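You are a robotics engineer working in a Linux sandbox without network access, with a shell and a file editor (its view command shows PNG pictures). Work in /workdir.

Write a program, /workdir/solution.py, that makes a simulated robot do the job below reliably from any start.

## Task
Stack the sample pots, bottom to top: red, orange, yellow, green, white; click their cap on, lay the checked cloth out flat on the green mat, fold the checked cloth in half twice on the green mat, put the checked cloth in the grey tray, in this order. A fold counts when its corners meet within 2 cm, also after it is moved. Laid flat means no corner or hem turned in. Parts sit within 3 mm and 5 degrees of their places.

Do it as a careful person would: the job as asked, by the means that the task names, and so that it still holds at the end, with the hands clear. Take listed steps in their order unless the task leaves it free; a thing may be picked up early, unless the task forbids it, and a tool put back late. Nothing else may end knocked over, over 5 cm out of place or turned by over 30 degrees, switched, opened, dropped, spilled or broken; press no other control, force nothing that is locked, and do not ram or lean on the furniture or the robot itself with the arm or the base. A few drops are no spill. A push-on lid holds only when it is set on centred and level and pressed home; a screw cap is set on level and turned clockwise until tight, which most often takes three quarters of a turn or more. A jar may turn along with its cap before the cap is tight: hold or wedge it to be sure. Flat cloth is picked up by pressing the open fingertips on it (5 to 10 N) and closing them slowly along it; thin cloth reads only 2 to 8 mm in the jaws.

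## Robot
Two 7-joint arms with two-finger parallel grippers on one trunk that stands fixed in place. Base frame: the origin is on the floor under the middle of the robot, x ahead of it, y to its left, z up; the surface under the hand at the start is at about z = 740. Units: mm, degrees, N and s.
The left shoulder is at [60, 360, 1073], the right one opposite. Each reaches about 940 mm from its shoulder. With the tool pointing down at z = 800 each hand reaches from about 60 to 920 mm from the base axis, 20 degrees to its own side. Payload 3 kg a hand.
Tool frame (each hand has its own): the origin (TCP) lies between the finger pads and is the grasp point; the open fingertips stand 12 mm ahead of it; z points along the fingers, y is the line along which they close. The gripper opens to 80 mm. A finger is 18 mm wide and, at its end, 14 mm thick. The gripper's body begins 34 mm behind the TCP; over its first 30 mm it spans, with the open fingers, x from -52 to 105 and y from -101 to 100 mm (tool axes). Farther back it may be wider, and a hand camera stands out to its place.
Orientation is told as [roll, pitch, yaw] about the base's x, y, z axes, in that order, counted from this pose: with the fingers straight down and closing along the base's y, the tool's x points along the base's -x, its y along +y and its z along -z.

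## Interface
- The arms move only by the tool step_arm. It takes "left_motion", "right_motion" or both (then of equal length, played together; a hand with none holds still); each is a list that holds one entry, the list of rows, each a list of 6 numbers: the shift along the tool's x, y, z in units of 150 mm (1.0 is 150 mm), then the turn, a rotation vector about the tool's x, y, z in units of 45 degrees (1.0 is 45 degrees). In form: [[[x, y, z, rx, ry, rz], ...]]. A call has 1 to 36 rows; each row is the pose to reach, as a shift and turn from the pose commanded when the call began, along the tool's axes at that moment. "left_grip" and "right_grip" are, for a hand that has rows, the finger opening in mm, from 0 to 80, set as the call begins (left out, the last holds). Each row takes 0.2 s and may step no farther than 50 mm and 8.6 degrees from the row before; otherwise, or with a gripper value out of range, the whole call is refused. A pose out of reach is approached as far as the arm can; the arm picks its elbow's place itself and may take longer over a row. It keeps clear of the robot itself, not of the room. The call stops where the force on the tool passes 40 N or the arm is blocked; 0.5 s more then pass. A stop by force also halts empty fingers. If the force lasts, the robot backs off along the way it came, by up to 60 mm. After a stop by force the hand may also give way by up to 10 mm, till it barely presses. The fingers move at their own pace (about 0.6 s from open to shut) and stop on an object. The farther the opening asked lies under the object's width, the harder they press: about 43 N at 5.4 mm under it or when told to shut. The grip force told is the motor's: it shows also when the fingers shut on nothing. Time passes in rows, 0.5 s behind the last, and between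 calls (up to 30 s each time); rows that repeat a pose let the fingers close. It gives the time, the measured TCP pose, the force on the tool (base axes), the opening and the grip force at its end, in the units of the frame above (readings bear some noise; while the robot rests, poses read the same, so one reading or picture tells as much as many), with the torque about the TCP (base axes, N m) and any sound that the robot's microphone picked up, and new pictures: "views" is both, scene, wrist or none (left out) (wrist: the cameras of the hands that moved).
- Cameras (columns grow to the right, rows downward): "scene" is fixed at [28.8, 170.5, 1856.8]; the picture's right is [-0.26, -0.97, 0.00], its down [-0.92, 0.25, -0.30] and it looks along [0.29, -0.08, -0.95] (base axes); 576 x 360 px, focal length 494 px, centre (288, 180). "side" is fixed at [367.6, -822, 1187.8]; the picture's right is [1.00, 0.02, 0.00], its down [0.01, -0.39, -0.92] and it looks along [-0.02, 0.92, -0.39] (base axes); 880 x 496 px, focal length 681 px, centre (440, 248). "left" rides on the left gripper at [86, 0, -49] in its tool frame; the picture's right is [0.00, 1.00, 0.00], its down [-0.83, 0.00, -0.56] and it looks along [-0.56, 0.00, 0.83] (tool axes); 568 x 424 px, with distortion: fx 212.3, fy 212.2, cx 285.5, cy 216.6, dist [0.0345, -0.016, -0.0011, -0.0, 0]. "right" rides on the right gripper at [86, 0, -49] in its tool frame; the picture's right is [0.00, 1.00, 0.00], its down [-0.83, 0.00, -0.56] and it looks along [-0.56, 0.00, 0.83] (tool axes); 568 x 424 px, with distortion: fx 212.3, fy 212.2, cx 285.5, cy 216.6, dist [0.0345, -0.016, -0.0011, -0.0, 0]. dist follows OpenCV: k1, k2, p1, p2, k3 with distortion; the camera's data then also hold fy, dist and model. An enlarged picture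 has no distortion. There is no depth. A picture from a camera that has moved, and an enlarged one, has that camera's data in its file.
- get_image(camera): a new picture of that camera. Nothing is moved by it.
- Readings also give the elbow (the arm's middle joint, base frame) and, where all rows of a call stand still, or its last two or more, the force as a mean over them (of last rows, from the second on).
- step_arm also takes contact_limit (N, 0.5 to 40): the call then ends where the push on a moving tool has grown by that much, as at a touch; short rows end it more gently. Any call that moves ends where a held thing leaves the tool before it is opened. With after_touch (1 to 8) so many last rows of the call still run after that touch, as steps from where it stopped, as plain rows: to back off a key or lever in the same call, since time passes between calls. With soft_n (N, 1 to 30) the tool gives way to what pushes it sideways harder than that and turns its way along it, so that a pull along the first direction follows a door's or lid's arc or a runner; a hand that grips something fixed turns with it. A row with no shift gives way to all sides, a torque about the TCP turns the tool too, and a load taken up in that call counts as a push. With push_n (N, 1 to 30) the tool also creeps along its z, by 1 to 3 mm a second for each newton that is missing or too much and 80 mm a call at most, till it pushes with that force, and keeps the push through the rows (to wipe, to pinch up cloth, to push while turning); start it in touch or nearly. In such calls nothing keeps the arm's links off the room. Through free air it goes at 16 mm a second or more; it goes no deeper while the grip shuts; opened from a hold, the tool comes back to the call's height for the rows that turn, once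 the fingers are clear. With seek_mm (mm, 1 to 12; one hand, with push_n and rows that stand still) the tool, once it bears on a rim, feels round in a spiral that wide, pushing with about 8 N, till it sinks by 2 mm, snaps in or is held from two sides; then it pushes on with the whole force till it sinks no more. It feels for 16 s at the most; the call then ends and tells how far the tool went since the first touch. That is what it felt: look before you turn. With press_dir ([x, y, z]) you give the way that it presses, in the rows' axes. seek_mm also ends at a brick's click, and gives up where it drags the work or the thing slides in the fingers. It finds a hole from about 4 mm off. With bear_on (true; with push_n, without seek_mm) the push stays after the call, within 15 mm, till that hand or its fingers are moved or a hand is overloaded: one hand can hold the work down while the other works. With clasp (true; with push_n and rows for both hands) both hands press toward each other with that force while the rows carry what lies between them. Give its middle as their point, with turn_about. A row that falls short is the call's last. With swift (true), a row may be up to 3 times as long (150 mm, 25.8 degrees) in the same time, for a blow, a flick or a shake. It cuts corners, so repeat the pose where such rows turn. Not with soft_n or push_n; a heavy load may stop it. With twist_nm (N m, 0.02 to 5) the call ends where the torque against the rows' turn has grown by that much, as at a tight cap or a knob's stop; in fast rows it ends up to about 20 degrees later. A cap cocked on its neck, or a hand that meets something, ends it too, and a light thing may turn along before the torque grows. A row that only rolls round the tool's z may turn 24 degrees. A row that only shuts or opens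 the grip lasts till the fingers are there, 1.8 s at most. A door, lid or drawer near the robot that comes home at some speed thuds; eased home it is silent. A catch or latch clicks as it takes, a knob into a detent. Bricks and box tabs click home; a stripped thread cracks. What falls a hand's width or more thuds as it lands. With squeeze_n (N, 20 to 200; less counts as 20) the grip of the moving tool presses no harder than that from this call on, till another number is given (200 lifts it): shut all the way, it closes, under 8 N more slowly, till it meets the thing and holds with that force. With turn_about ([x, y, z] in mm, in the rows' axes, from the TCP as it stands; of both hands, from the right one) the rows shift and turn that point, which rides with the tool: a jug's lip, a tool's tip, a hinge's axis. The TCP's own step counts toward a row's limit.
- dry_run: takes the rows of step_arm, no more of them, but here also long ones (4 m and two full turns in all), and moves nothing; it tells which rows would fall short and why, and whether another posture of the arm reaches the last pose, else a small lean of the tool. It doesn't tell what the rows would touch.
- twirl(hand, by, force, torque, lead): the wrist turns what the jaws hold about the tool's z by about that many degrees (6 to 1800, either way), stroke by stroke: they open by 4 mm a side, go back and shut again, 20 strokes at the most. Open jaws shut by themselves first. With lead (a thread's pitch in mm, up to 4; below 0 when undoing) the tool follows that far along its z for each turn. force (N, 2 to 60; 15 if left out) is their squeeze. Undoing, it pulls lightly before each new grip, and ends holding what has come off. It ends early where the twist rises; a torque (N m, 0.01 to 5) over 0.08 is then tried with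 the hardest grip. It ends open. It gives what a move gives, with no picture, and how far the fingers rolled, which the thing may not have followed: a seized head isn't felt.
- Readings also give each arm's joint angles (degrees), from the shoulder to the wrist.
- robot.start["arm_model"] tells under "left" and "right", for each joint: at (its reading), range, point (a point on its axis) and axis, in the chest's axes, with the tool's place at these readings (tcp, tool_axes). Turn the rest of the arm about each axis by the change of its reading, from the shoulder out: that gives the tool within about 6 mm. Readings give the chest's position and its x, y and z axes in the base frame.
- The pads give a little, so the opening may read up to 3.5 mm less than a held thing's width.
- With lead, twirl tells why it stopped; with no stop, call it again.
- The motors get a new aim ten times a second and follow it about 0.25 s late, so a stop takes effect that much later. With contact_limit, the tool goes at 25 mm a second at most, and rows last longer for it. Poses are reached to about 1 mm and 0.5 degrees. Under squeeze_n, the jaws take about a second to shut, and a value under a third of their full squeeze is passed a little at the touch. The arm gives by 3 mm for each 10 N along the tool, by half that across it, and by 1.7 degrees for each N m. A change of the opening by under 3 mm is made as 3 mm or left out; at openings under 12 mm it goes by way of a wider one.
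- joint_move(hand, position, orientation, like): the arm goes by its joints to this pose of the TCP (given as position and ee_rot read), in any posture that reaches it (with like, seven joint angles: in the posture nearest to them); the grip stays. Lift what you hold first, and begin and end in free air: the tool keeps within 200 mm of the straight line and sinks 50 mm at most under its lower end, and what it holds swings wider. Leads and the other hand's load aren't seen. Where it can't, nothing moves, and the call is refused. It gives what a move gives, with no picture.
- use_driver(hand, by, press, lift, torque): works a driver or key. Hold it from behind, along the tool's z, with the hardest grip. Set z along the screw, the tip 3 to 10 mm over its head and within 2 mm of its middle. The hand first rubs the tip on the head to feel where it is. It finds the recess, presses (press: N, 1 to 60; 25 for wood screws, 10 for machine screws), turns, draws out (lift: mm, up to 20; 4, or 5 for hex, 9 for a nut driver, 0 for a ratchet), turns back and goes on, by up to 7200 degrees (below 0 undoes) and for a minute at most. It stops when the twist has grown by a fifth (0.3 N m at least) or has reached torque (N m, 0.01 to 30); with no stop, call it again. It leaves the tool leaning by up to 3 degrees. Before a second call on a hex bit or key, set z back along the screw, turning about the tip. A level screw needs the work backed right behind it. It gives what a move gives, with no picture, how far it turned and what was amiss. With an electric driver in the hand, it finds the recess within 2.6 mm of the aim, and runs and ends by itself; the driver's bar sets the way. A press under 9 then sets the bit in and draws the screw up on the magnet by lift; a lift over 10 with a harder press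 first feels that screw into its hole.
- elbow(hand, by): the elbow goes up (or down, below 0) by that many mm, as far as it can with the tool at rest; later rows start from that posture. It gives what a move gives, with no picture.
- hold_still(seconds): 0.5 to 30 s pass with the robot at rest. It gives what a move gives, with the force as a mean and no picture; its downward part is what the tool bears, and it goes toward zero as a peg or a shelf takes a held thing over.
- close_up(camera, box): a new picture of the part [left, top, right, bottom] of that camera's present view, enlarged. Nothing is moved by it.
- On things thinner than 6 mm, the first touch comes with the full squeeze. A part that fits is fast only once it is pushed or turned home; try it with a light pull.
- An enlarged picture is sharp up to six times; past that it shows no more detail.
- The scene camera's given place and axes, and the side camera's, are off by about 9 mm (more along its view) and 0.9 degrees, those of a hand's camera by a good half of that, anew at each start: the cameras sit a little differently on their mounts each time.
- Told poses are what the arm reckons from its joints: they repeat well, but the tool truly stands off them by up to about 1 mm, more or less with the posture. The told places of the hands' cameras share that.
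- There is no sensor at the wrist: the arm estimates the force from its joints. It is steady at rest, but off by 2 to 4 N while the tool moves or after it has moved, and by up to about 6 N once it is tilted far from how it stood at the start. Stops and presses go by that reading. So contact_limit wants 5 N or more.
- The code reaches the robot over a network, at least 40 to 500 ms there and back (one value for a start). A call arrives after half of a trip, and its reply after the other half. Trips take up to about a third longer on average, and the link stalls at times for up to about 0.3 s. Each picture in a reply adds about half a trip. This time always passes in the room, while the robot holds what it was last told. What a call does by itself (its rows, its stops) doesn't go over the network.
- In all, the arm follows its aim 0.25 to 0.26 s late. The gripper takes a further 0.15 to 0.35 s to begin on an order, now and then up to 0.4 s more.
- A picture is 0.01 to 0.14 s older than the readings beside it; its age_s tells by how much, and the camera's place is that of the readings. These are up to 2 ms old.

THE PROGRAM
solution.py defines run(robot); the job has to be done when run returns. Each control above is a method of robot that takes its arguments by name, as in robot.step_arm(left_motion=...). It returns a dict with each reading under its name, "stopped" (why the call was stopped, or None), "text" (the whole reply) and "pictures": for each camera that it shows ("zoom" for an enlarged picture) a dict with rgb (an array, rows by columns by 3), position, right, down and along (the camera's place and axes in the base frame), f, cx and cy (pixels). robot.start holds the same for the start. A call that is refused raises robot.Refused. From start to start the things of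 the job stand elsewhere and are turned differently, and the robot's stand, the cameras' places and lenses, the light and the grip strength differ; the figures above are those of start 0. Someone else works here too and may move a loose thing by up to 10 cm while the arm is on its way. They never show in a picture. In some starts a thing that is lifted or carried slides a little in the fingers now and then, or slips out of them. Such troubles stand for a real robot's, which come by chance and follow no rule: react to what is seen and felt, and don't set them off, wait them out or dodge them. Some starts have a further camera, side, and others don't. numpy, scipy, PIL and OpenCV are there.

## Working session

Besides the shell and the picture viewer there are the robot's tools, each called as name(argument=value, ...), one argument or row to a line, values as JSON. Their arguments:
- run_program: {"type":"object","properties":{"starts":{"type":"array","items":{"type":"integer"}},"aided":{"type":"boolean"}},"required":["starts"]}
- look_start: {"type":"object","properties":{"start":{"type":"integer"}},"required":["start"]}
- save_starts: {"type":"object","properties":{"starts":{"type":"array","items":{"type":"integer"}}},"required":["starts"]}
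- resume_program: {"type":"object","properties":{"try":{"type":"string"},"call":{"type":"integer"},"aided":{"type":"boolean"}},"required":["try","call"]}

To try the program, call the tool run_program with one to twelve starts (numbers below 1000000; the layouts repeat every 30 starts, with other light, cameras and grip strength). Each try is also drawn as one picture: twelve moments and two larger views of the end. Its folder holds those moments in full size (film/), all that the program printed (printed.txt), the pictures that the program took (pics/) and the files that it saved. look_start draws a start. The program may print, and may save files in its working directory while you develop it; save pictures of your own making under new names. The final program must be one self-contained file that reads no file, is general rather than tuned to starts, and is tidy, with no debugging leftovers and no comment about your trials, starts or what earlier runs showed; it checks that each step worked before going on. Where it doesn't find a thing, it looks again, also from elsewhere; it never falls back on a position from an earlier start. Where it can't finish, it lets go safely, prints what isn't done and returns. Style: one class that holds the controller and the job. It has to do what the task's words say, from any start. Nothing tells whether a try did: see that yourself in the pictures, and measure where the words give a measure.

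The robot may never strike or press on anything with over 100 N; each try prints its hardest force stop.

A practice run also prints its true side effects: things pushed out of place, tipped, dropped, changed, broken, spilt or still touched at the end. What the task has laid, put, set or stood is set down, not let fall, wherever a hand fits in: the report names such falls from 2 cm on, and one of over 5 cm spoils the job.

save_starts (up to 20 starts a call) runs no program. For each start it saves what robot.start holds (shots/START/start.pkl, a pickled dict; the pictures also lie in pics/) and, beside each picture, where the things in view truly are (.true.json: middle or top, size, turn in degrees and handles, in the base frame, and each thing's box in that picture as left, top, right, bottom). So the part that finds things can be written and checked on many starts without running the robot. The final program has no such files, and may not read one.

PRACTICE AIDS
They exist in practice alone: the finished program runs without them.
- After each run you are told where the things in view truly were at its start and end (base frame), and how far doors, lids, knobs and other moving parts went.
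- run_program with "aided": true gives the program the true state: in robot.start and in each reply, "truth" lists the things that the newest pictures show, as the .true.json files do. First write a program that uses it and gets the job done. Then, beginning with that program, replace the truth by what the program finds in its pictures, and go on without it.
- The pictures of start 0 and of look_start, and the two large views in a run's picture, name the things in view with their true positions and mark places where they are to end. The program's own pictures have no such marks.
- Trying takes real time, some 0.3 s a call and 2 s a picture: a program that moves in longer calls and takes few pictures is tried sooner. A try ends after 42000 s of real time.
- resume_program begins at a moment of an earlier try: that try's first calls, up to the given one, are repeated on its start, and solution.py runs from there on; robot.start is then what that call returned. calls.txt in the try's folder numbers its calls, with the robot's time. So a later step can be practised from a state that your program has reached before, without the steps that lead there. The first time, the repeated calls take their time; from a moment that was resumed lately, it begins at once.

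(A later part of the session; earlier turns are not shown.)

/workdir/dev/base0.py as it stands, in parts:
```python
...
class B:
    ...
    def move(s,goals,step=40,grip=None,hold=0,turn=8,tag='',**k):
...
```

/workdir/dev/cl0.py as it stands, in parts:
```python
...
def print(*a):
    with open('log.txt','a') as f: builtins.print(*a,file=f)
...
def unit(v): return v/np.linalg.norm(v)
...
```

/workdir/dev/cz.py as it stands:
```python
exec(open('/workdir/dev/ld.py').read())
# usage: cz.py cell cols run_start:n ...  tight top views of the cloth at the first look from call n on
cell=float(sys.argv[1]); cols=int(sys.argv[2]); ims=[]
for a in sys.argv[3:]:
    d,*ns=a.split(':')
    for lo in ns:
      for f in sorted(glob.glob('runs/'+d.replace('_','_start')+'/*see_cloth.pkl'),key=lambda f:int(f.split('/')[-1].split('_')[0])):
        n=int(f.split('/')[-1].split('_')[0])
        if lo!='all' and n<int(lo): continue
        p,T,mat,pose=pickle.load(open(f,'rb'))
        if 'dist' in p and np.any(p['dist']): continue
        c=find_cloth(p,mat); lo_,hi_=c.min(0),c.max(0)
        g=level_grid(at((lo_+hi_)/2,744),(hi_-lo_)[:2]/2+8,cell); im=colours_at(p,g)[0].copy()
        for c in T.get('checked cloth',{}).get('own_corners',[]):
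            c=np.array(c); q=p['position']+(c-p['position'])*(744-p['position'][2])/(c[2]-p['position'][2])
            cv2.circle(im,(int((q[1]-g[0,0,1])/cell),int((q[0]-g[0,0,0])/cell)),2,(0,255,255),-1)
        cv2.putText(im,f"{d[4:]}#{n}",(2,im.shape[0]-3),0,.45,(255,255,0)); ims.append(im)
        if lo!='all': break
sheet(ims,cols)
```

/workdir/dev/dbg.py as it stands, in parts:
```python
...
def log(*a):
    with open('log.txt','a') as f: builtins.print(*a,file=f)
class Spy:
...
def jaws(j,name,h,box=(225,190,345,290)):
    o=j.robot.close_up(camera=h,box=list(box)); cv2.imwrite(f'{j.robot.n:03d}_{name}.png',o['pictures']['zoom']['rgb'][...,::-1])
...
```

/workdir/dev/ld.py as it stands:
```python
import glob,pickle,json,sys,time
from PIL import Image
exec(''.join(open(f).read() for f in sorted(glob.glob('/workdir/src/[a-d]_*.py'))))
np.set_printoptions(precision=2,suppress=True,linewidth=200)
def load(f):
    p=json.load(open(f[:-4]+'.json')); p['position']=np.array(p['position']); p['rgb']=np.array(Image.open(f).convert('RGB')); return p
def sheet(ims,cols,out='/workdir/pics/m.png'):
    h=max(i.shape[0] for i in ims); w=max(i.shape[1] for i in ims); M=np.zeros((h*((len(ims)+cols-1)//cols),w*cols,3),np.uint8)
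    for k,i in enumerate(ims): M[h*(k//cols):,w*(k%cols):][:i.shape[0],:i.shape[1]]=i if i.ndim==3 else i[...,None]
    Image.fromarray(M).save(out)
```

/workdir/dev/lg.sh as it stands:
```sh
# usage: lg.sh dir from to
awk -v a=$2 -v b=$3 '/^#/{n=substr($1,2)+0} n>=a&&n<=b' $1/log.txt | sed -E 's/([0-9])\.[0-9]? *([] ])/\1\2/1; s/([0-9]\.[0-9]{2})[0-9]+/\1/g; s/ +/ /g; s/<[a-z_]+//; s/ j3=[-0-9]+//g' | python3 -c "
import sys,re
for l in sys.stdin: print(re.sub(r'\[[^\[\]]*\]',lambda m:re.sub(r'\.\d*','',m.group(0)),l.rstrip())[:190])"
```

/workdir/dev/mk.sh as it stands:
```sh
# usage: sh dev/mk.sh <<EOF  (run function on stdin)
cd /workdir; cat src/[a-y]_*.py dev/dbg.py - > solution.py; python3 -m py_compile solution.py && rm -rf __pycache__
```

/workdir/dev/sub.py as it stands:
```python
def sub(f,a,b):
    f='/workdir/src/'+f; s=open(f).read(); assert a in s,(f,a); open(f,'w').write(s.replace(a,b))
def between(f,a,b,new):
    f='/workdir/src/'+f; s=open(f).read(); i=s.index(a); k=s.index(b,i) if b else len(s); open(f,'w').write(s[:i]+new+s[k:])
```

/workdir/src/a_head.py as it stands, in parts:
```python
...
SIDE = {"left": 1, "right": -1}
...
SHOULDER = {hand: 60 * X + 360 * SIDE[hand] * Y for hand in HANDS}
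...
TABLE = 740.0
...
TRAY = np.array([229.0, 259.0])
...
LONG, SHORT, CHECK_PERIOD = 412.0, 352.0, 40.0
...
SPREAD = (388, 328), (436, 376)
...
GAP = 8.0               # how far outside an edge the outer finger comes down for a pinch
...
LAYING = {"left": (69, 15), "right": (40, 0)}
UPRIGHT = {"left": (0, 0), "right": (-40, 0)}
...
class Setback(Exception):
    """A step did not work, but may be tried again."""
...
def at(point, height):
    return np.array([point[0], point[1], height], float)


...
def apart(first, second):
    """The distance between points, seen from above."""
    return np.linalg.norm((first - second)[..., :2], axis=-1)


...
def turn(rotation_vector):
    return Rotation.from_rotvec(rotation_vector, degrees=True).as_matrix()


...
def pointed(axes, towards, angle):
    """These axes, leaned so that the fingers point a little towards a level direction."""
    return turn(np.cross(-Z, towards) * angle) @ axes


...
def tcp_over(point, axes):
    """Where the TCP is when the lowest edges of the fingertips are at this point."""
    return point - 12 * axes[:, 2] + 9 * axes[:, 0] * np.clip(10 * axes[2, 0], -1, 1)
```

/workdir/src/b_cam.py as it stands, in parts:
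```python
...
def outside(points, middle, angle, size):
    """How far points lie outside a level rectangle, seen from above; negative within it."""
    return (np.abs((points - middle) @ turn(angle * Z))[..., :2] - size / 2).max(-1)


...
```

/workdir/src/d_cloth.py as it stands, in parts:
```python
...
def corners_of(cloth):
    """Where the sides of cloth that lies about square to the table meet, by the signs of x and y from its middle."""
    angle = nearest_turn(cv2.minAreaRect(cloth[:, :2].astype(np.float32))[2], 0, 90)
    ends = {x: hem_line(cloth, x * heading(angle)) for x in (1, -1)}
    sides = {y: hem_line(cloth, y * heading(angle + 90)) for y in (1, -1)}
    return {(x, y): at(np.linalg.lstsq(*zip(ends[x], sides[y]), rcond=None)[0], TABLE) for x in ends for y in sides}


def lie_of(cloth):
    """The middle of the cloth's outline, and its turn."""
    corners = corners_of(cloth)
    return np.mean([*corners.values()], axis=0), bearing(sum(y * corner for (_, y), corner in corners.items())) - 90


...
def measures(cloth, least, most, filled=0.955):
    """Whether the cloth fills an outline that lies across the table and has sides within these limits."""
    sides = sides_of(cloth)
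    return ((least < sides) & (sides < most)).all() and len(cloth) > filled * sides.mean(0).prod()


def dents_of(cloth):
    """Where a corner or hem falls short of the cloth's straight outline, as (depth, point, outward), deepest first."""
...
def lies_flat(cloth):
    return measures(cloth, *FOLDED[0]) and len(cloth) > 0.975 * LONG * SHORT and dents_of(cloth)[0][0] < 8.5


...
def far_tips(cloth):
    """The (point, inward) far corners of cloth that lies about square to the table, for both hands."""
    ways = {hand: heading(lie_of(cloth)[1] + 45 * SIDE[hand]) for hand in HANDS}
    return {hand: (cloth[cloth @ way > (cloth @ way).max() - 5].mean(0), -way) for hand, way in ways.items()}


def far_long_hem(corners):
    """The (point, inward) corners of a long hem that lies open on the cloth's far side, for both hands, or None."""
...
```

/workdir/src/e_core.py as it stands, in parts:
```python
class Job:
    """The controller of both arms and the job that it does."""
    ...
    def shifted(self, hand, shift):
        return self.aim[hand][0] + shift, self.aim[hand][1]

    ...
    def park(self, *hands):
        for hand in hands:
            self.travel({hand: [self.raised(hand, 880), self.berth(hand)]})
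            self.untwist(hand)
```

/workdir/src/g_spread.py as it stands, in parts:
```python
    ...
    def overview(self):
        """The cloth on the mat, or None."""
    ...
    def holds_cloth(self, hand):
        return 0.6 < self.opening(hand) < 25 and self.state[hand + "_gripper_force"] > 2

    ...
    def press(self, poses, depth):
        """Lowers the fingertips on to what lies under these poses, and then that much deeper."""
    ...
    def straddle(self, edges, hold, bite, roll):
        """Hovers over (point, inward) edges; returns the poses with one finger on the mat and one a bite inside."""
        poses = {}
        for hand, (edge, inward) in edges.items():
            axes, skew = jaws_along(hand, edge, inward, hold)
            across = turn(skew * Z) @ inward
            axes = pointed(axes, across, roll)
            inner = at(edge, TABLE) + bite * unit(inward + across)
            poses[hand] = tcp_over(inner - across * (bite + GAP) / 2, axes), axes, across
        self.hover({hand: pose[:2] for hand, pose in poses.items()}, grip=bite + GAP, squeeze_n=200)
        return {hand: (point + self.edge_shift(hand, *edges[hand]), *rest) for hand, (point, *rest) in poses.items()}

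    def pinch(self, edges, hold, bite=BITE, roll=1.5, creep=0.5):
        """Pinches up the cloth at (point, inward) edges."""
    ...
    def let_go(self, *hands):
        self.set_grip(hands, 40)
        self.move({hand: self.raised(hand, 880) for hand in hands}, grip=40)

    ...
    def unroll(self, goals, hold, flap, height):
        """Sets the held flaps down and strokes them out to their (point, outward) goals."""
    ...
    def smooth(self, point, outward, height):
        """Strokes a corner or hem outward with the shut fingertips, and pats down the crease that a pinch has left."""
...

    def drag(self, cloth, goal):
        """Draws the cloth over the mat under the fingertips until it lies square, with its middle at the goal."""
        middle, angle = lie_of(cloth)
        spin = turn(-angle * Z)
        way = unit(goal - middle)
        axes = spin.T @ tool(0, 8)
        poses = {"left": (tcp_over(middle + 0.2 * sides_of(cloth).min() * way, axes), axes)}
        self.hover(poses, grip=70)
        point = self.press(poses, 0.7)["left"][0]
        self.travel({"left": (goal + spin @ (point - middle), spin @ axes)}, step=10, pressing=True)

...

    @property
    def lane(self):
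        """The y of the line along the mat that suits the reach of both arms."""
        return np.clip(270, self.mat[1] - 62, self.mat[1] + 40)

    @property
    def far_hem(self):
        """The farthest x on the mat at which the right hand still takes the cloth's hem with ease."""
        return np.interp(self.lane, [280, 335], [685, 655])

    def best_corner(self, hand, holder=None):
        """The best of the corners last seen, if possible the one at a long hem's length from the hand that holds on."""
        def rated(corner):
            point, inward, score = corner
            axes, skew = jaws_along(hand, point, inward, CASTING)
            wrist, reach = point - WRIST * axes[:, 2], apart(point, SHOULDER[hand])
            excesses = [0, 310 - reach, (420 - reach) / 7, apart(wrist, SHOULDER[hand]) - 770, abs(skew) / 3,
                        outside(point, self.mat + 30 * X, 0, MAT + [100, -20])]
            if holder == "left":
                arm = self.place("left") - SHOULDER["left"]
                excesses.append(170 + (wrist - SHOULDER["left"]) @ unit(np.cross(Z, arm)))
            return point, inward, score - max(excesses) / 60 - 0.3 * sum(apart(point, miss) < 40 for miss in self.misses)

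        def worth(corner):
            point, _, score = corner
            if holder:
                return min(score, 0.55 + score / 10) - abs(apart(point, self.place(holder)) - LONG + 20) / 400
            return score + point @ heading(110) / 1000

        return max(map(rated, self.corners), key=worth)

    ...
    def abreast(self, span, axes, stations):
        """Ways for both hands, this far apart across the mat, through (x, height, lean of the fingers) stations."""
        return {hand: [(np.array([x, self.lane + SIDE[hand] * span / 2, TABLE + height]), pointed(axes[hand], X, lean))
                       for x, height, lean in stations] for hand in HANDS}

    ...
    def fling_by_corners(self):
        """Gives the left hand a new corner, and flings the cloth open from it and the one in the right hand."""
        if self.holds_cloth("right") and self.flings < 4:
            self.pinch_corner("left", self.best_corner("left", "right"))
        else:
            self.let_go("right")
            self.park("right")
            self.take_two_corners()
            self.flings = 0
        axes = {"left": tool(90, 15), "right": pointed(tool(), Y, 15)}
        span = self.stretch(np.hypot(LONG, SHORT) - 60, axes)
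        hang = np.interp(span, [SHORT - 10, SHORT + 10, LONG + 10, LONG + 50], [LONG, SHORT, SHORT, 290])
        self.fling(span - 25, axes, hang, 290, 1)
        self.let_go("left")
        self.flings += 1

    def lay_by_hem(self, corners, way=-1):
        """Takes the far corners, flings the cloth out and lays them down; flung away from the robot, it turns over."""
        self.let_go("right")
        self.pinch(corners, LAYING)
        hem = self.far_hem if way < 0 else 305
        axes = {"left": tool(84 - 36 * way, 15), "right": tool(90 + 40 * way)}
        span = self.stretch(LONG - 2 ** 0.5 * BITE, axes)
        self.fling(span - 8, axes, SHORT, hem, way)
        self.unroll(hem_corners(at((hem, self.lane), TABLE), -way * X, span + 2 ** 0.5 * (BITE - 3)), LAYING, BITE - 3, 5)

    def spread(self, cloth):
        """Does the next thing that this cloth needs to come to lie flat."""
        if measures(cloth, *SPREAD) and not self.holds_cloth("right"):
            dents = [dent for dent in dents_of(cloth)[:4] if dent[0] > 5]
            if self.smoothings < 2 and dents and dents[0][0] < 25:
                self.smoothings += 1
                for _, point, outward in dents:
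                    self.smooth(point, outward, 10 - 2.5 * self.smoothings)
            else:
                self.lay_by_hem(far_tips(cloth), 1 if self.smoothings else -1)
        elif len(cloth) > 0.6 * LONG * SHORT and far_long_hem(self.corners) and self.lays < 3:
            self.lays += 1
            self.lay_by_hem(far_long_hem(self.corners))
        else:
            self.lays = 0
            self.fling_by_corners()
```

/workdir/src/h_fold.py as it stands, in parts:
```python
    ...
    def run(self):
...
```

View /workdir/pics/m.png

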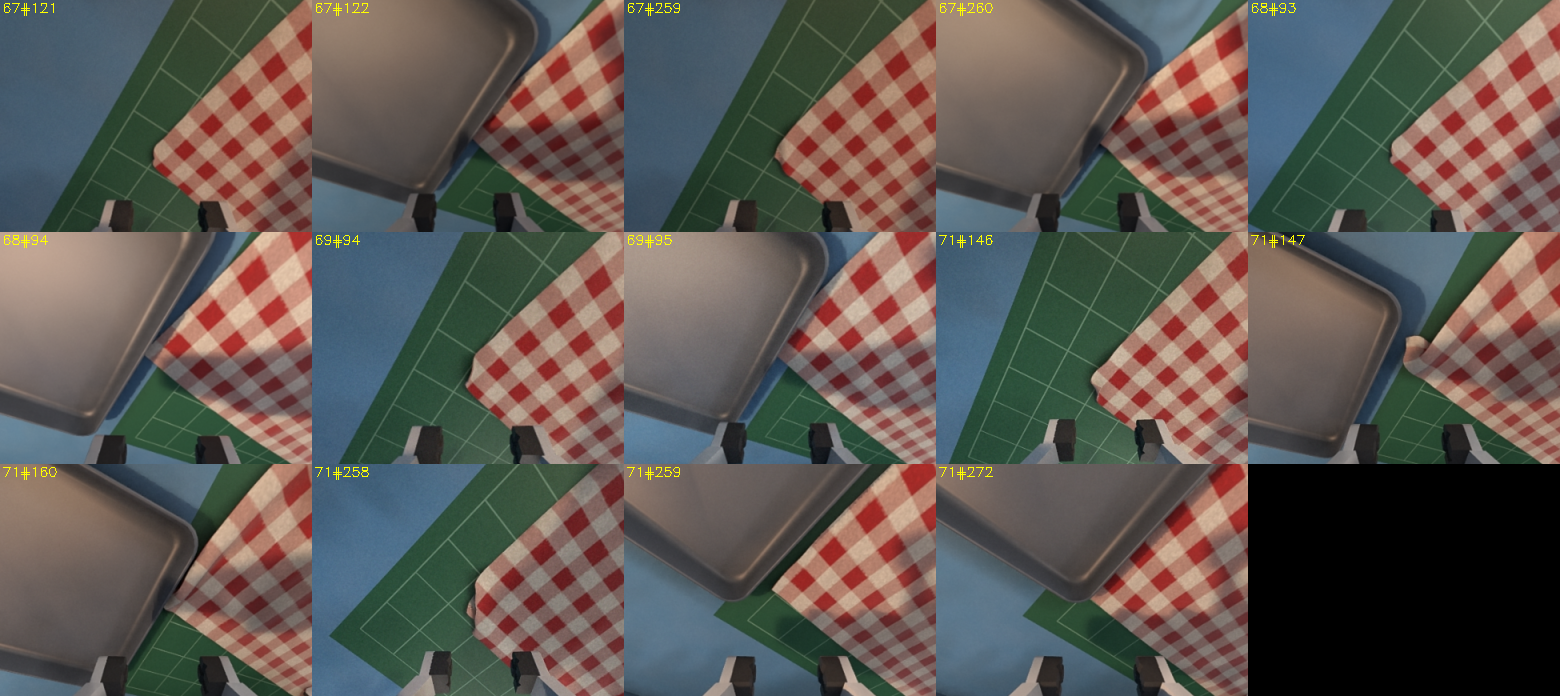

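```bash
cd /workdir && for a in "61 160 250" "62 130 212" "77 148 272"; do set -- $a; echo == $1; sh dev/lg.sh runs/053_start$1 $2 $3 | grep -E '^(cloth|edge|intray|DO)|carry' | cut -c1-160; done; python3 dev/cz.py 0.8 4 053_61:170:215 053_62:140:185 053_77:155:200:230:240
```

```text
== 61
cloth 1.03 [418 417 357 358] 0.99 [6, 6, 6] [[684, 63, 742], [334, 74, 741], [345, 480, 746], [695, 465, 752]] 1 top752 d[350, 350, 402, 406, 532, 537]
DO fold_lengthwise
edge left 1.5
edge right -1.0
#179 331 carry l[405 456 809] [-0 15 43] F-0.1 o2.2 g18 r[399 90 807] [ 0 0 133] F0.7 o2.6 g18
edge left 4.5
edge right 4.5
#182 334 carry l[361 458 759 ] [-0 15 43] F0.8 o2.2 g18 r[353 91 757] [ 0 0 133] F0.4 o2.6 g18
cloth 0.52 [425 418 178 180] 0.99 [4, 3, 2] [[329, 72, 751], [332, 71, 741], [342, 480, 745], [342, 483, 746]] 0.51 top751 d[3, 10, 408, 409, 411, 412]
DO drag
cloth 0.51 [425 410 181 181] 0.98 [7, 5, 4] [[477, 93, 751], [480, 92, 741], [477, 491, 745], [478, 493, 746]] 0 top752 d[2, 10, 398, 399, 400, 401]
DO smooth
DO smooth
cloth 0.51 [425 410 182 180] 0.98 [7, 5, 4] [[477, 93, 751], [479, 92, 741], [477, 492, 745], [478, 494, 745]] 0 top752 d[2, 10, 399, 400, 401, 402]
DO fold_across
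edge left 0.5
#225 417 carry l[561 415 812] [0 0 0] F-0.3 o5.9 g14
edge left 2.5
#227 420 carry l[561 463 762] [0 0 0] F1.6 o5.9 g14
cloth 0.26 [211 212 177 183] 0.99 [3, 3, 2] [[475, 499, 749], [479, 491, 758], [475, 501, 743], [476, 504, 743]] 0.26 top763 d[3, 6, 7, 12, 18, 20]
DO drag
cloth 0.26 [213 214 178 183] 1.00 [3, 3, 2] [[486, 225, 749], [490, 217, 757], [486, 228, 743], [488, 231, 743]] 0.26 top763 d[3, 6, 8, 12, 18, 19]
DO smooth
== 62
cloth 1.01 [415 417 353 359] 0.99 [8, 7, 5] [[335, 66, 747], [680, 76, 741], [689, 474, 741], [349, 470, 758]] 1 top758 d[340, 345, 398, 404, 514, 540]
DO fold_lengthwise
edge left -2.0
edge right 2.5
#150 265 carry l[404 452 808] [ 0 15 44] F0.2 o1.9 g18 r[399 85 805] [ -0 0 133] F-0.1 o2.2 g19
edge left 4.5
edge right -2.5
#153 267 carry l[358 454 759 ] [ 0 15 43] F0.1 o1.9 g18 r[347 87 756] [ 0 0 133] F0.2 o2.2 g19
cloth 0.51 [430 417 175 183] 0.98 [8, 4, 4] [[324, 67, 741], [327, 72, 753], [334, 477, 758], [334, 471, 753]] 0 top758 d[7, 13, 399, 404, 405, 410]
DO drag
cloth 0.51 [428 411 182 181] 0.97 [8, 6, 4] [[474, 93, 741], [478, 98, 753], [485, 496, 758], [485, 490, 753]] 0 top758 d[7, 13, 392, 397, 398, 403]
DO smooth
DO smooth
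cloth 0.51 [429 411 182 181] 0.97 [7, 7, 4] [[474, 93, 741], [478, 98, 753], [483, 498, 755], [484, 492, 750]] 0 top755 d[7, 13, 394, 399, 400, 405]
DO fold_across
edge left 2.0
#196 348 carry l[566 417 811] [-0 -0 -1 ] F0.1 o10.8 g29
edge left 3.0
#198 350 carry l[566 465 762 ] [-0 -0 -0] F0.4 o10.5 g29
cloth 0.31 [218 294 172 258] 0.82 [67, 30, 24] [[433, 303, 741], [489, 488, 749], [483, 501, 752], [483, 495, 749]] 0.31 top783 d[6, 9, 14, 193, 198, 204]
DO fling_by_corners
DO take_two_corners
edge left 6.0
== 77
cloth 1.02 [419 415 358 355] 0.99 [7, 3, 3] [[688, 64, 749], [338, 67, 752], [334, 473, 743], [687, 474, 741]] 1 top752 d[350, 353, 406, 410, 536, 540]
DO fold_lengthwise
edge left -2.0
edge right 0.0
#166 299 carry l[398 450 809] [ 0 14 45] F-1.0 o2.2 g36 r[403 83 806] [ 0 0 135] F-0.1 o1.8 g35
edge left 3.0
edge right 2.0
#169 301 carry l[351 450 759] [ 0 14 45] F-0.6 o2.2 g35 r[355 83 756] [ 0 0 135] F-1.9 o1.8 g36
cloth 0.51 [423 418 177 179] 0.99 [4, 3, 2] [[330, 62, 751], [329, 65, 749], [334, 473, 741], [346, 464, 759]] 0.51 top759 d[3, 23, 399, 402, 408, 411]
DO drag
cloth 0.51 [425 409 179 183] 0.98 [7, 4, 3] [[480, 44, 751], [479, 47, 749], [481, 446, 741], [493, 437, 759]] 0 top759 d[3, 23, 390, 393, 399, 402]
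DO smooth
DO smooth
cloth 0.51 [425 409 179 183] 0.98 [8, 4, 3] [[480, 44, 751], [478, 47, 749], [481, 446, 741], [490, 440, 759]] 0 top759 d[4, 21, 393, 396, 399, 402]
DO fold_across
edge left 1.0
#212 380 carry l[566 364 812] [ 0 0 -0] F1.1 o4.7 g35
edge left 3.0
#214 382 carry l[566 411 762] [-0 0 -0] F0.8 o4.8 g35
cloth 0.26 [211 208 181 185] 1.00 [4, 3, 2] [[487, 446, 757], [484, 439, 754], [481, 452, 741], [488, 448, 757]] 0.26 top761 d[2, 8, 10, 17, 18, 18]
DO drag
cloth 0.27 [217 211 180 186] 1 [5, 3, 2] [[486, 173, 757], [484, 166, 754], [481, 179, 741], [488, 175, 757]] 0.26 top761 d[2, 7, 10, 17, 17, 18]
DO smooth
cloth 0.27 [217 211 180 186] 1 [5, 3, 3] [[486, 174, 752], [482, 168, 751], [481, 179, 741], [484, 177, 753]] 0.26 top761 d[3, 7, 9, 12, 13, 14]
DO put_in_tray
edge right 2.5
#262 465 carry r[572 -62 835] [-0 0 0 ] F-2.3 o6.2 g20
#263 473 carry r[ 572 -244 774] [-0 0 0 ] F0.5 o6.2 g20
#264 474 carry r[ 572 -252 765] [-0 0 0 ] F-0.5 o6.2 g20
cloth 0.42 [269 274 235 242] 0.94 [35, 19, 16] [[492, -104, 758], [484, -120, 750], [488, -93, 745], [494, -97, 761]] 0.26 top774 d[7, 17, 17, 19, 27, 27]
intray 0.21 [214 220 188 183] 0.76 [16, 13, 8] [[492, -104, 758], [484, -120, 750], [488, -93, 745], [494, -97, 761]] 0.26 top774 d[7, 17, 17, 19, 27, 27]
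DONE 482.9
```

View /workdir/pics/m.png

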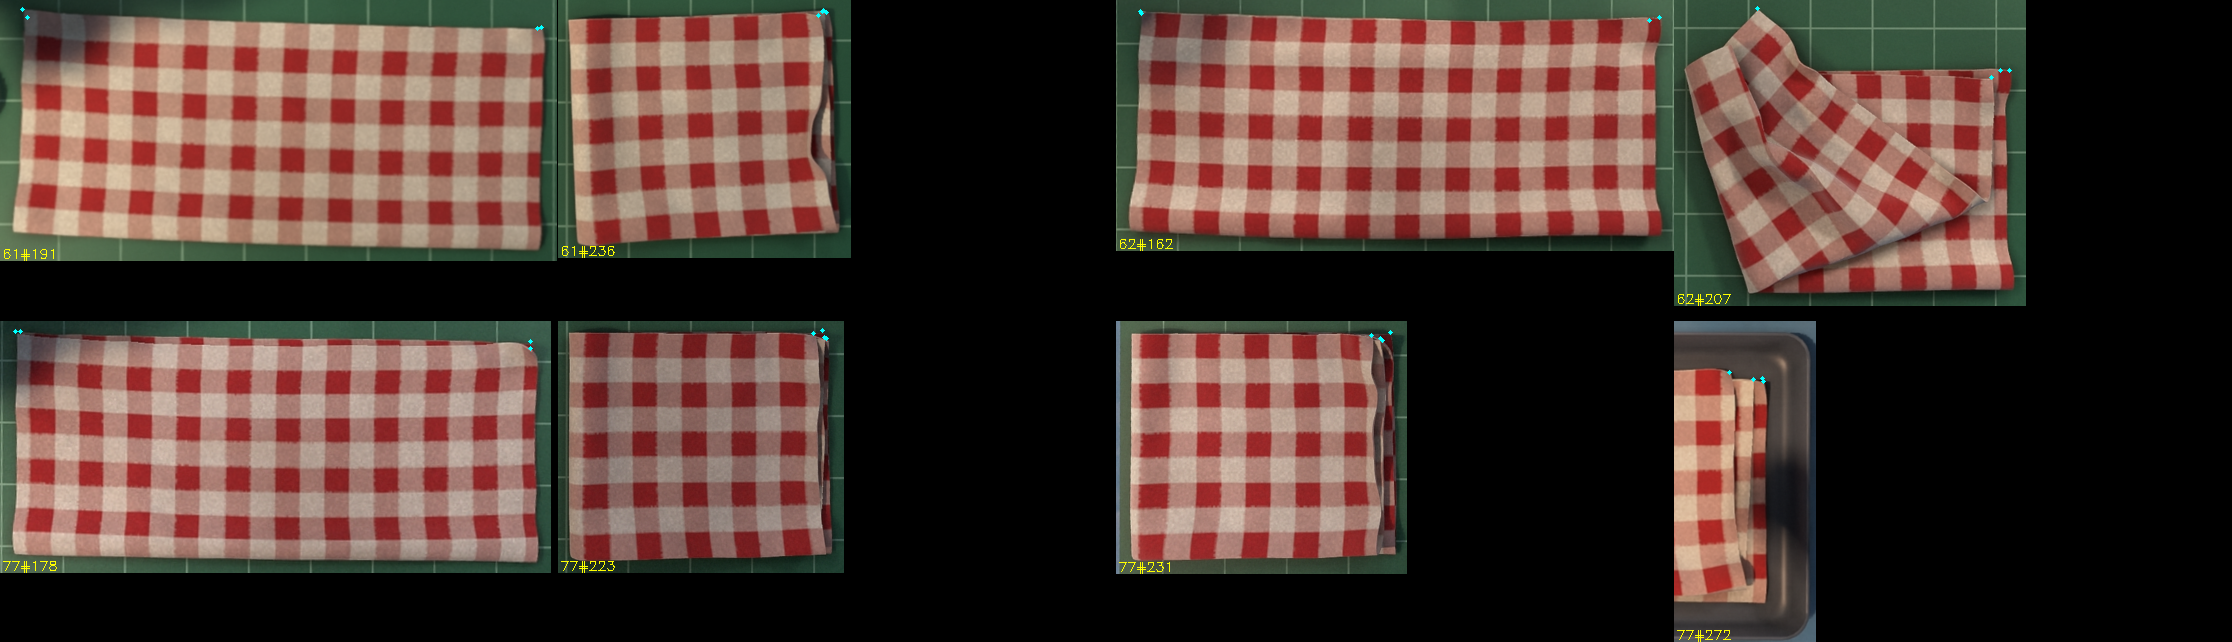

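```bash
cd /workdir && cat dev/res.py; cat dev/z.py | head -20; grep STATE runs/053_start62/log.txt | cut -c1-80; sh dev/lg.sh runs/053_start62 179 197 | cut -c1-120;  sh dev/lg.sh runs/053_start77 199 212 | cut -c1-120; ls runs/053_start62/*_*.pkl | head -2; python3 - <<'E'
exec(open('/workdir/dev/ld.py').read())
print(json.dumps(open('/workdir/runs/053_start62/calls.txt').read()[:200]))
E
```

```text
exec(open('/workdir/dev/ld.py').read())
# prints the first lines of run() for resuming a try
d=sys.argv[1]; f=sorted(glob.glob(d+'/*see_cloth.pkl'))[0]; p,T,mat,pose=pickle.load(open(f,'rb'))
out={}
for f in sorted(glob.glob(d+'/*.pkl')):
    if 'get_bear' in f: continue
    p,T,mat,pose=pickle.load(open(f,'rb'))
    h=min(HANDS,key=lambda h:np.linalg.norm(pose[h][0]-p['position']))
    if h in out: continue
    for g in glob.glob(d+f'/pics/*{h}.png'):
        q=json.load(open(g[:-4]+'.json'))
        if np.linalg.norm(q['position']-p['position'])<25 and np.array_equal(np.array(Image.open(g).convert('RGB')),p['rgb']):
            A=axes_of(q); out[h]=np.r_[(p['position']-q['position'])@A,turn_between(A,axes_of(p))].round(3).tolist(); break
print(f"def run(robot):\n    j=Job(Spy(robot)); j.mat=np.array({mat.round(1).tolist()}); j.mount={{h:np.array(v) for h,v in {out}.items()}}")
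exec(open('/workdir/dev/ld.py').read())
# usage: z.py cols scale dirs : shots and zoomed cloth views in order
ims=[]
for d in sys.argv[3:]:
    for f in sorted(glob.glob(d+'/[0-9]*')) if not d.endswith('.pkl') else [d]:
        if f.endswith('see_cloth.pkl'):
            p,T,*_=pickle.load(open(f,'rb'))
            if 'dist' in p and np.any(p['dist']): continue
            im=p['rgb']; t=str(T.get('checked cloth',{}).get('lies_open'))
        elif f.endswith('.png') and not f.endswith('top.png'): im=np.array(Image.open(f).convert('RGB')); t=''
        else: continue
        s=float(sys.argv[2])*min(568/im.shape[1],430/im.shape[0]); im=cv2.resize(im,None,fx=s,fy=s,interpolation=cv2.INTER_AREA)
        cv2.putText(im,f.split('runs/')[1].replace('_start',':').split('_')[0]+' '+t,(2,12),0,.45,(255,255,0)); ims.append(im)
sheet(ims,int(sys.argv[1]))
STATE j.mat=np.array([496.6, 295.03, 740.0]); j.mount={h:np.array(v) for h,v in 
STATE j.tray=(np.array([572.6, -149.0, 770.0]),0,TRAY)
#179 321 overview l[ 559 297 1129] [-0 23 -0] F-0.7 o0.0 g22
cloth 0.51 [429 411 182 181] 0.97 [7, 7, 4] [[474, 93, 741], [478, 98, 753], [483, 498, 755], [484, 492, 750]] 0 top755 
DO fold_across
#182 325 hover l[560 103 850 ] [ 2 0 -0] F-0.1 o51.8 g0
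edge left 2.0
#184 328 press l[559 104 765] [ 2 0 -0] F-0.2 o51.8 g0
#185 330 press l[559 104 754] [ 2 0 -0] F1.2 o51.8 g0 stopped in row 10 (left hand):
#186 331 press l[560 104 754 ] [ 2 0 -1] F7.3 o52.1 g1
#187 333 gather l[559 106 753] [ 2 -0 -1] F6.0 o47.7 g2
#188 334 gather l[559 108 753] [ 2 -0 -1] F5.6 o42.2 g2
#189 335 gather l[560 114 753] [ 2 -0 -1] F3.9 o34.1 g0
#190 337 gather l[561 117 753] [ 2 -0 -1] F4.2 o32.2 g0
#191 338 gather l[560 119 753] [ 2 -0 -1] F3.1 o27.3 g0
#192 339 gather l[561 121 753] [ 2 -0 -1] F6.2 o22.3 g0
#193 341 gather l[561 123 753] [ 2 -0 -1] F6.4 o16.7 g0
#194 343 gather l[560 127 754] [ 2 -0 -1] F1.2 o10.8 g29 stopped in row 1 (left hand): the held thing left the tool
#195 343 gather l[562 129 753] [ 2 -0 -1 ] F7.2 o10.8 g30
#196 348 carry l[566 417 811] [-0 -0 -1 ] F0.1 o10.8 g29
edge left 3.0
#200 360 press l[563 54 765] [ 2 -0 -0] F0.4 o51.7 g0
#201 362 press l[563 54 755] [ 2 -0 -0] F0.3 o51.7 g0 stopped in row 9 (left hand):
#202 364 press l[563 54 755] [ 2 -0 -0] F6.2 o51.4 g0
#203 365 gather l[563 54 755] [ 2 0 -0] F4.9 o47.7 g2
#204 366 gather l[563 57 754] [ 2 0 -0] F4.8 o42.0 g1
#205 367 gather l[563 63 754] [ 2 0 -0] F7.8 o36.6 g0
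#206 369 gather l[563 65 754] [ 2 0 -0] F7.8 o31.8 g0
#207 370 gather l[563 66 754] [ 2 0 -0] F6.5 o27.1 g0
#208 372 gather l[563 69 754] [ 2 0 -0] F6.1 o21.6 g0
#209 373 gather l[563 72 755 ] [ 2 -0 -0] F5.5 o17.4 g0
#210 375 gather l[563 74 755] [ 2 0 -1 ] F5.0 o11.7 g0
#211 376 gather l[564 78 755] [ 2 -0 -0] F5.4 o4.8 g35
#212 380 carry l[566 364 812] [ 0 0 -0] F1.1 o4.7 g35
edge left 3.0
runs/053_start62/002_get_bearings.pkl
runs/053_start62/004_get_bearings.pkl
"1 2.5 s step_arm\n2 2.6 s get_image\n3 4.3 s step_arm\n4 4.4 s get_image\n5 7.0 s step_arm\n6 7.1 s get_image\n7 9.6 s step_arm\n8 9.7 s get_image\n9 12.7 s step_arm\n10 12.8 s get_image\n11 16.1 s step_arm\n12 "
```

```bash
cd /workdir && python3 - <<'E'
exec(open('dev/sub.py').read())
between('g_spread.py','    @property\n    def lane','    def best_corner','''    @property
    def lane(self):
        """The y of the line along the mat that suits the reach of both arms and leaves room beside the tray."""
        return np.clip(270, max(self.mat[1] - 62, self.tray[0][1] + TRAY[1] / 2 + LONG / 2 + 52), self.mat[1] + 50)

    @property
    def far_hem(self):
        """The farthest x on the mat at which the right hand still takes the cloth's corner with ease."""
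        return np.interp(self.lane, [280, 350], [685, 650])

''')
sub('g_spread.py','''            poses[hand] = tcp_over(inner''','''            if outside(inner - across * (bite + GAP + 14), *self.tray) < 10:
                raise Setback("there is no room for a finger beside the tray")
            poses[hand] = tcp_over(inner''')
sub('g_spread.py','''    def drag(self, cloth, goal):
        """Draws the cloth over the mat under the fingertips until it lies square, with its middle at the goal."""
        middle, angle = lie_of(cloth)
        spin = turn(-angle * Z)
''','''    def drag(self, cloth, goal):
        """Draws the cloth over the mat under the fingertips until it lies square, with its middle at the goal."""
        middle, angle = lie_of(cloth)
        spin = turn(-angle * Z)
''')
between('g_spread.py','    def spread',None,'''    def spread(self, cloth):
        """Does the next thing that this cloth needs to come to lie flat."""
        corners, way = far_long_hem(self.corners), -1
        if measures(cloth, *SPREAD) and not self.holds_cloth("right"):
            dents = [dent for dent in dents_of(cloth)[:4] if dent[0] > 8]
            if self.smoothings < 2 and dents and dents[0][0] < 30:
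                self.smoothings += 1
                for _, point, outward in dents:
                    self.smooth(point, outward, 9 - 2 * self.smoothings)
                return
            corners, way = far_tips(cloth), 1 if self.smoothings else -1
        elif corners is None or len(cloth) < 0.6 * LONG * SHORT or self.lays == 3:
            self.lays = 0
            return self.fling_by_corners()
        else:
            self.lays += 1
        self.let_go("right")
        tip = corners["right"][0]
        if outside(tip, *self.tray) < 36 or apart(tip, SHOULDER["right"]) > 795:
            self.park("right")
            self.drag(cloth, at((self.far_hem - SHORT / 2, self.lane), TABLE))
        else:
            self.lay_by_hem(corners, way)

''')
sub('g_spread.py','''        self.let_go("right")
        self.pinch(corners, LAYING)''','''        self.pinch(corners, LAYING)''')
sub('d_cloth.py','[0][0] < 8.5','[0][0] < 11.5')
sub('g_spread.py','''        return {hand: [(np.array([x, self.lane + SIDE[hand] * span / 2, TABLE + height]), pointed(axes[hand], X, lean))''','''        return {hand: [(np.array([x, self.lane + SIDE[hand] * span / 2, TABLE + height]), pointed(axes[hand], X, lean))''')
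E
cat > dev/hd.sh <<'E'
# usage: hd.sh run_dir : the first lines of run() for resuming it
echo 'def run(robot):'; echo '    j=Job(Spy(robot))'; grep STATE $1/log.txt | head -2 | sed 's/STATE/   /'
E
sh dev/hd.sh runs/053_start62 > dev/h62.txt
cat > dev/trial.py <<'E'
def trial(j,bite,roll,creep,depth,pics=True,back=True):
    cloth=j.overview(); corners = corners_of(cloth)
    edge, goal = (corners[-1, y] + 85 * unit(corners[1, y] - corners[-1, y]) for y in (-1, 1)); way=unit(goal-edge)
    poses=j.straddle({'left':(edge,way)},UPRIGHT,bite,roll); width=bite+GAP
    pressed=j.press({h:p[:2] for h,p in poses.items()},depth); box=(205,185,365,285)
    for k,opening in enumerate((*np.arange(width - 5, 11, -5), 0)):
        if pics and k%2==0: jaws(j,'g','left',box)
        ways = {hand: (point + (width - max(opening, 6)) * creep * poses[hand][2], axes) for hand, (point, axes) in pressed.items()}
        j.move(ways, grip=opening, pressing=True)
    j.move(ways, grip=0, pressing=True); jaws(j,'g','left',box)
    j.move({'left':j.shifted('left',20*way+40*Z)},step=15); jaws(j,'g','left',(165,160,405,310)); log('RESULT',bite,roll,creep,depth,j.opening('left'),j.robot.cloth())
    if back:
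        j.unroll({'left':(edge,-way)},UPRIGHT,bite-5,8); j.folds=1
E
(cat dev/trial.py dev/h62.txt; echo "    trial(j,44,2.5,.55,3); trial(j,44,5,.55,3); j.overview()") | sh dev/mk.sh
```

```text
(no output)
```

resume_program(
  try="053_start62",
  call=179,
  aided=true,
)

```text
start 62: the program ran to its end; ended at 398 s after 69 calls; force stops 0; side effects: none; picture: runs/054_start62/film.png
truly, at the start (base frame, mm): red sample pot middle [412.0, -65.0, 760.0], turned -89.0 degrees; orange sample pot middle [296.0, -201.0, 760.0], turned 169.0 degrees; yellow sample pot middle [384.0, -217.0, 760.0], turned -98.0 degrees; green sample pot middle [394.0, -142.0, 760.0], turned -94.0 degrees; white sample pot middle [321.0, -20.0, 760.0], turned 100.0 degrees; black pot cap middle [318.0, -118.0, 748.0], turned -10.0 degrees; checked cloth middle [439.0, 298.0, 764.0], its own corners [[417.0, 273.0, 741.0], [472.0, 198.0, 742.0], [375.0, 268.0, 753.0], [394.0, 463.0, 742.0]], 16% lying open; green mat top [498.0, 295.0, 740.0], turned -90.0 degrees; grey tray top [573.0, -145.0, 744.0], turned -90.0 degrees; grey tray middle [573.0, -145.0, 755.0], turned -90.0 degrees
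truly, at the end (base frame, mm): red sample pot middle [412.0, -65.0, 760.0], turned -89.0 degrees; orange sample pot middle [296.0, -201.0, 760.0], turned 169.0 degrees; yellow sample pot middle [384.0, -217.0, 760.0], turned -98.0 degrees; green sample pot middle [394.0, -142.0, 760.0], turned -94.0 degrees; white sample pot middle [321.0, -20.0, 760.0], turned 100.0 degrees; black pot cap middle [318.0, -118.0, 748.0], turned -10.0 degrees; checked cloth middle [566.0, 289.0, 743.0], its own corners [[486.0, 83.0, 741.0], [483.0, 87.0, 751.0], [484.0, 496.0, 755.0], [484.0, 490.0, 751.0]], 50% lying open; green mat top [498.0, 295.0, 740.0], turned -90.0 degrees; grey tray top [573.0, -145.0, 744.0], turned -90.0 degrees; grey tray middle [573.0, -145.0, 755.0], turned -90.0 degrees
```

```bash
cd /workdir; grep RESULT runs/054_start62/log.txt; python3 dev/z.py 7 0.45 $(ls runs/054_start62/*_g.png | sed 's/$//' | head -0) runs/054_start62
```

```text
RESULT 44 2.5 0.55 3 4.7 [[518, 107, 777], [498, 117, 785], [483, 498, 755], [484, 492, 750]] 0.46 top796 d[7, 23, 376, 382, 387, 393]
RESULT 44 5 0.55 3 3.7 [[519, 105, 764], [509, 106, 772], [483, 498, 755], [484, 492, 750]] 0.45 top805 d[7, 12, 387, 388, 393, 394]
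```

View /workdir/pics/m.png

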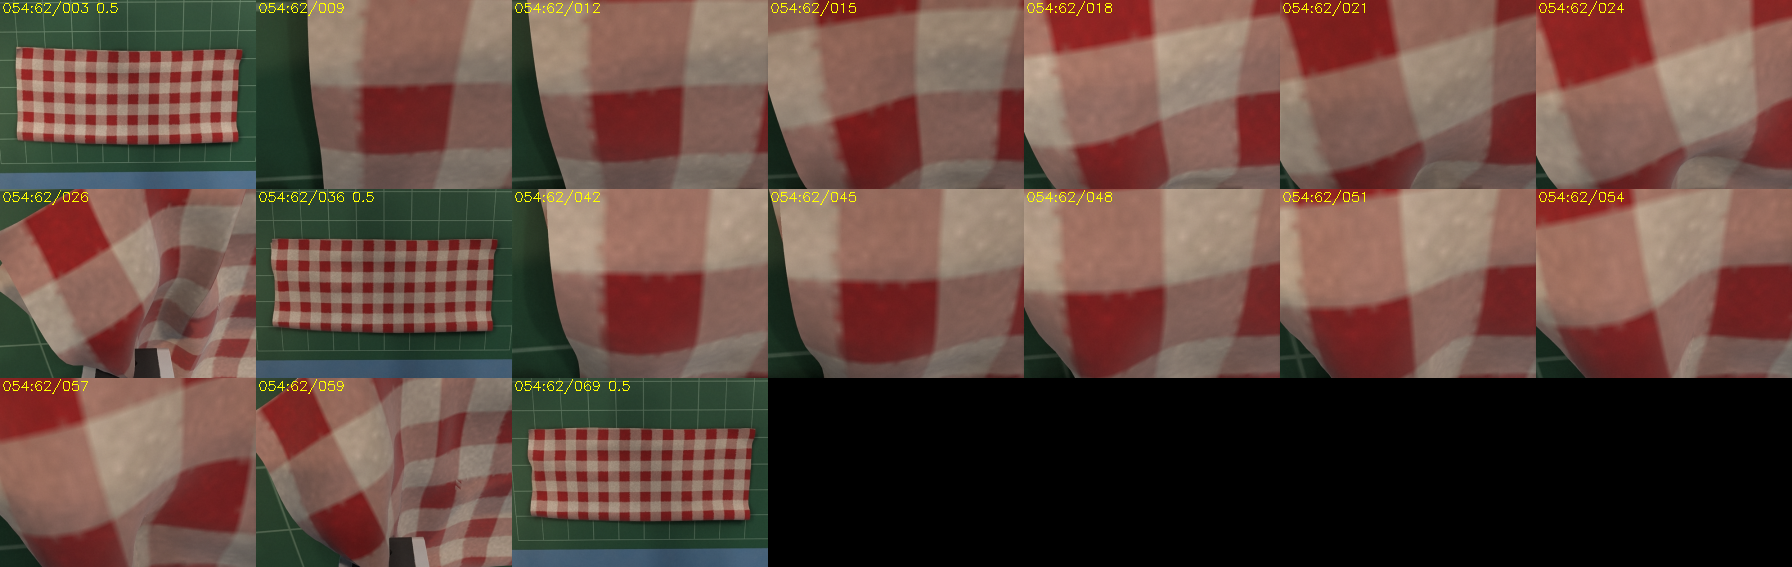

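```bash
cd /workdir && sed -i 's/box=(205,185,365,285)/box=(200,245,370,355)/; s/(165,160,405,310)/(120,150,450,400)/' dev/trial.py && (cat dev/trial.py dev/h62.txt; echo "    trial(j,44,4,.55,3); trial(j,56,4,.7,3); trial(j,34,5,.55,3); j.overview()") | sh dev/mk.sh
```

```text
(no output)
```

resume_program(
  try="053_start62",
  call=179,
  aided=true,
)

```text
start 62: the program ran to its end; ended at 435 s after 102 calls; force stops 0; side effects: none; picture: runs/055_start62/film.png
truly, at the start (base frame, mm): red sample pot middle [412.0, -65.0, 760.0], turned -89.0 degrees; orange sample pot middle [296.0, -201.0, 760.0], turned 169.0 degrees; yellow sample pot middle [384.0, -217.0, 760.0], turned -98.0 degrees; green sample pot middle [394.0, -142.0, 760.0], turned -94.0 degrees; white sample pot middle [321.0, -20.0, 760.0], turned 100.0 degrees; black pot cap middle [318.0, -118.0, 748.0], turned -10.0 degrees; checked cloth middle [439.0, 298.0, 764.0], its own corners [[417.0, 273.0, 741.0], [472.0, 198.0, 742.0], [375.0, 268.0, 753.0], [394.0, 463.0, 742.0]], 16% lying open; green mat top [498.0, 295.0, 740.0], turned -90.0 degrees; grey tray top [573.0, -145.0, 744.0], turned -90.0 degrees; grey tray middle [573.0, -145.0, 755.0], turned -90.0 degrees
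truly, at the end (base frame, mm): red sample pot middle [412.0, -65.0, 760.0], turned -89.0 degrees; orange sample pot middle [296.0, -201.0, 760.0], turned 169.0 degrees; yellow sample pot middle [384.0, -217.0, 760.0], turned -98.0 degrees; green sample pot middle [394.0, -142.0, 760.0], turned -94.0 degrees; white sample pot middle [321.0, -20.0, 760.0], turned 100.0 degrees; black pot cap middle [318.0, -118.0, 748.0], turned -10.0 degrees; checked cloth middle [566.0, 169.0, 744.0], its own corners [[494.0, -28.0, 741.0], [495.0, -26.0, 753.0], [485.0, 374.0, 755.0], [486.0, 369.0, 751.0]], 47% lying open; green mat top [498.0, 295.0, 740.0], turned -90.0 degrees; grey tray top [573.0, -155.0, 744.0], turned -90.0 degrees; grey tray middle [573.0, -155.0, 755.0], turned -90.0 degrees
```

```bash
cd /workdir; grep RESULT runs/055_start62/log.txt; python3 dev/z.py 8 0.42 runs/055_start62
```

```text
RESULT 44 4 0.55 3 3.4 [[503, 98, 760], [498, 116, 785], [483, 498, 754], [484, 492, 750]] 0.46 top795 d[7, 31, 377, 383, 394, 400]
RESULT 56 4 0.7 3 4.7 [[523, 133, 755], [513, 119, 766], [484, 485, 754], [484, 479, 750]] 0.43 top797 d[7, 20, 348, 354, 361, 367]
RESULT 34 5 0.55 3 6.2 [[529, 47, 764], [529, 41, 767], [484, 425, 755], [485, 420, 751]] 0.45 top799 d[6, 6, 375, 380, 381, 386]
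```

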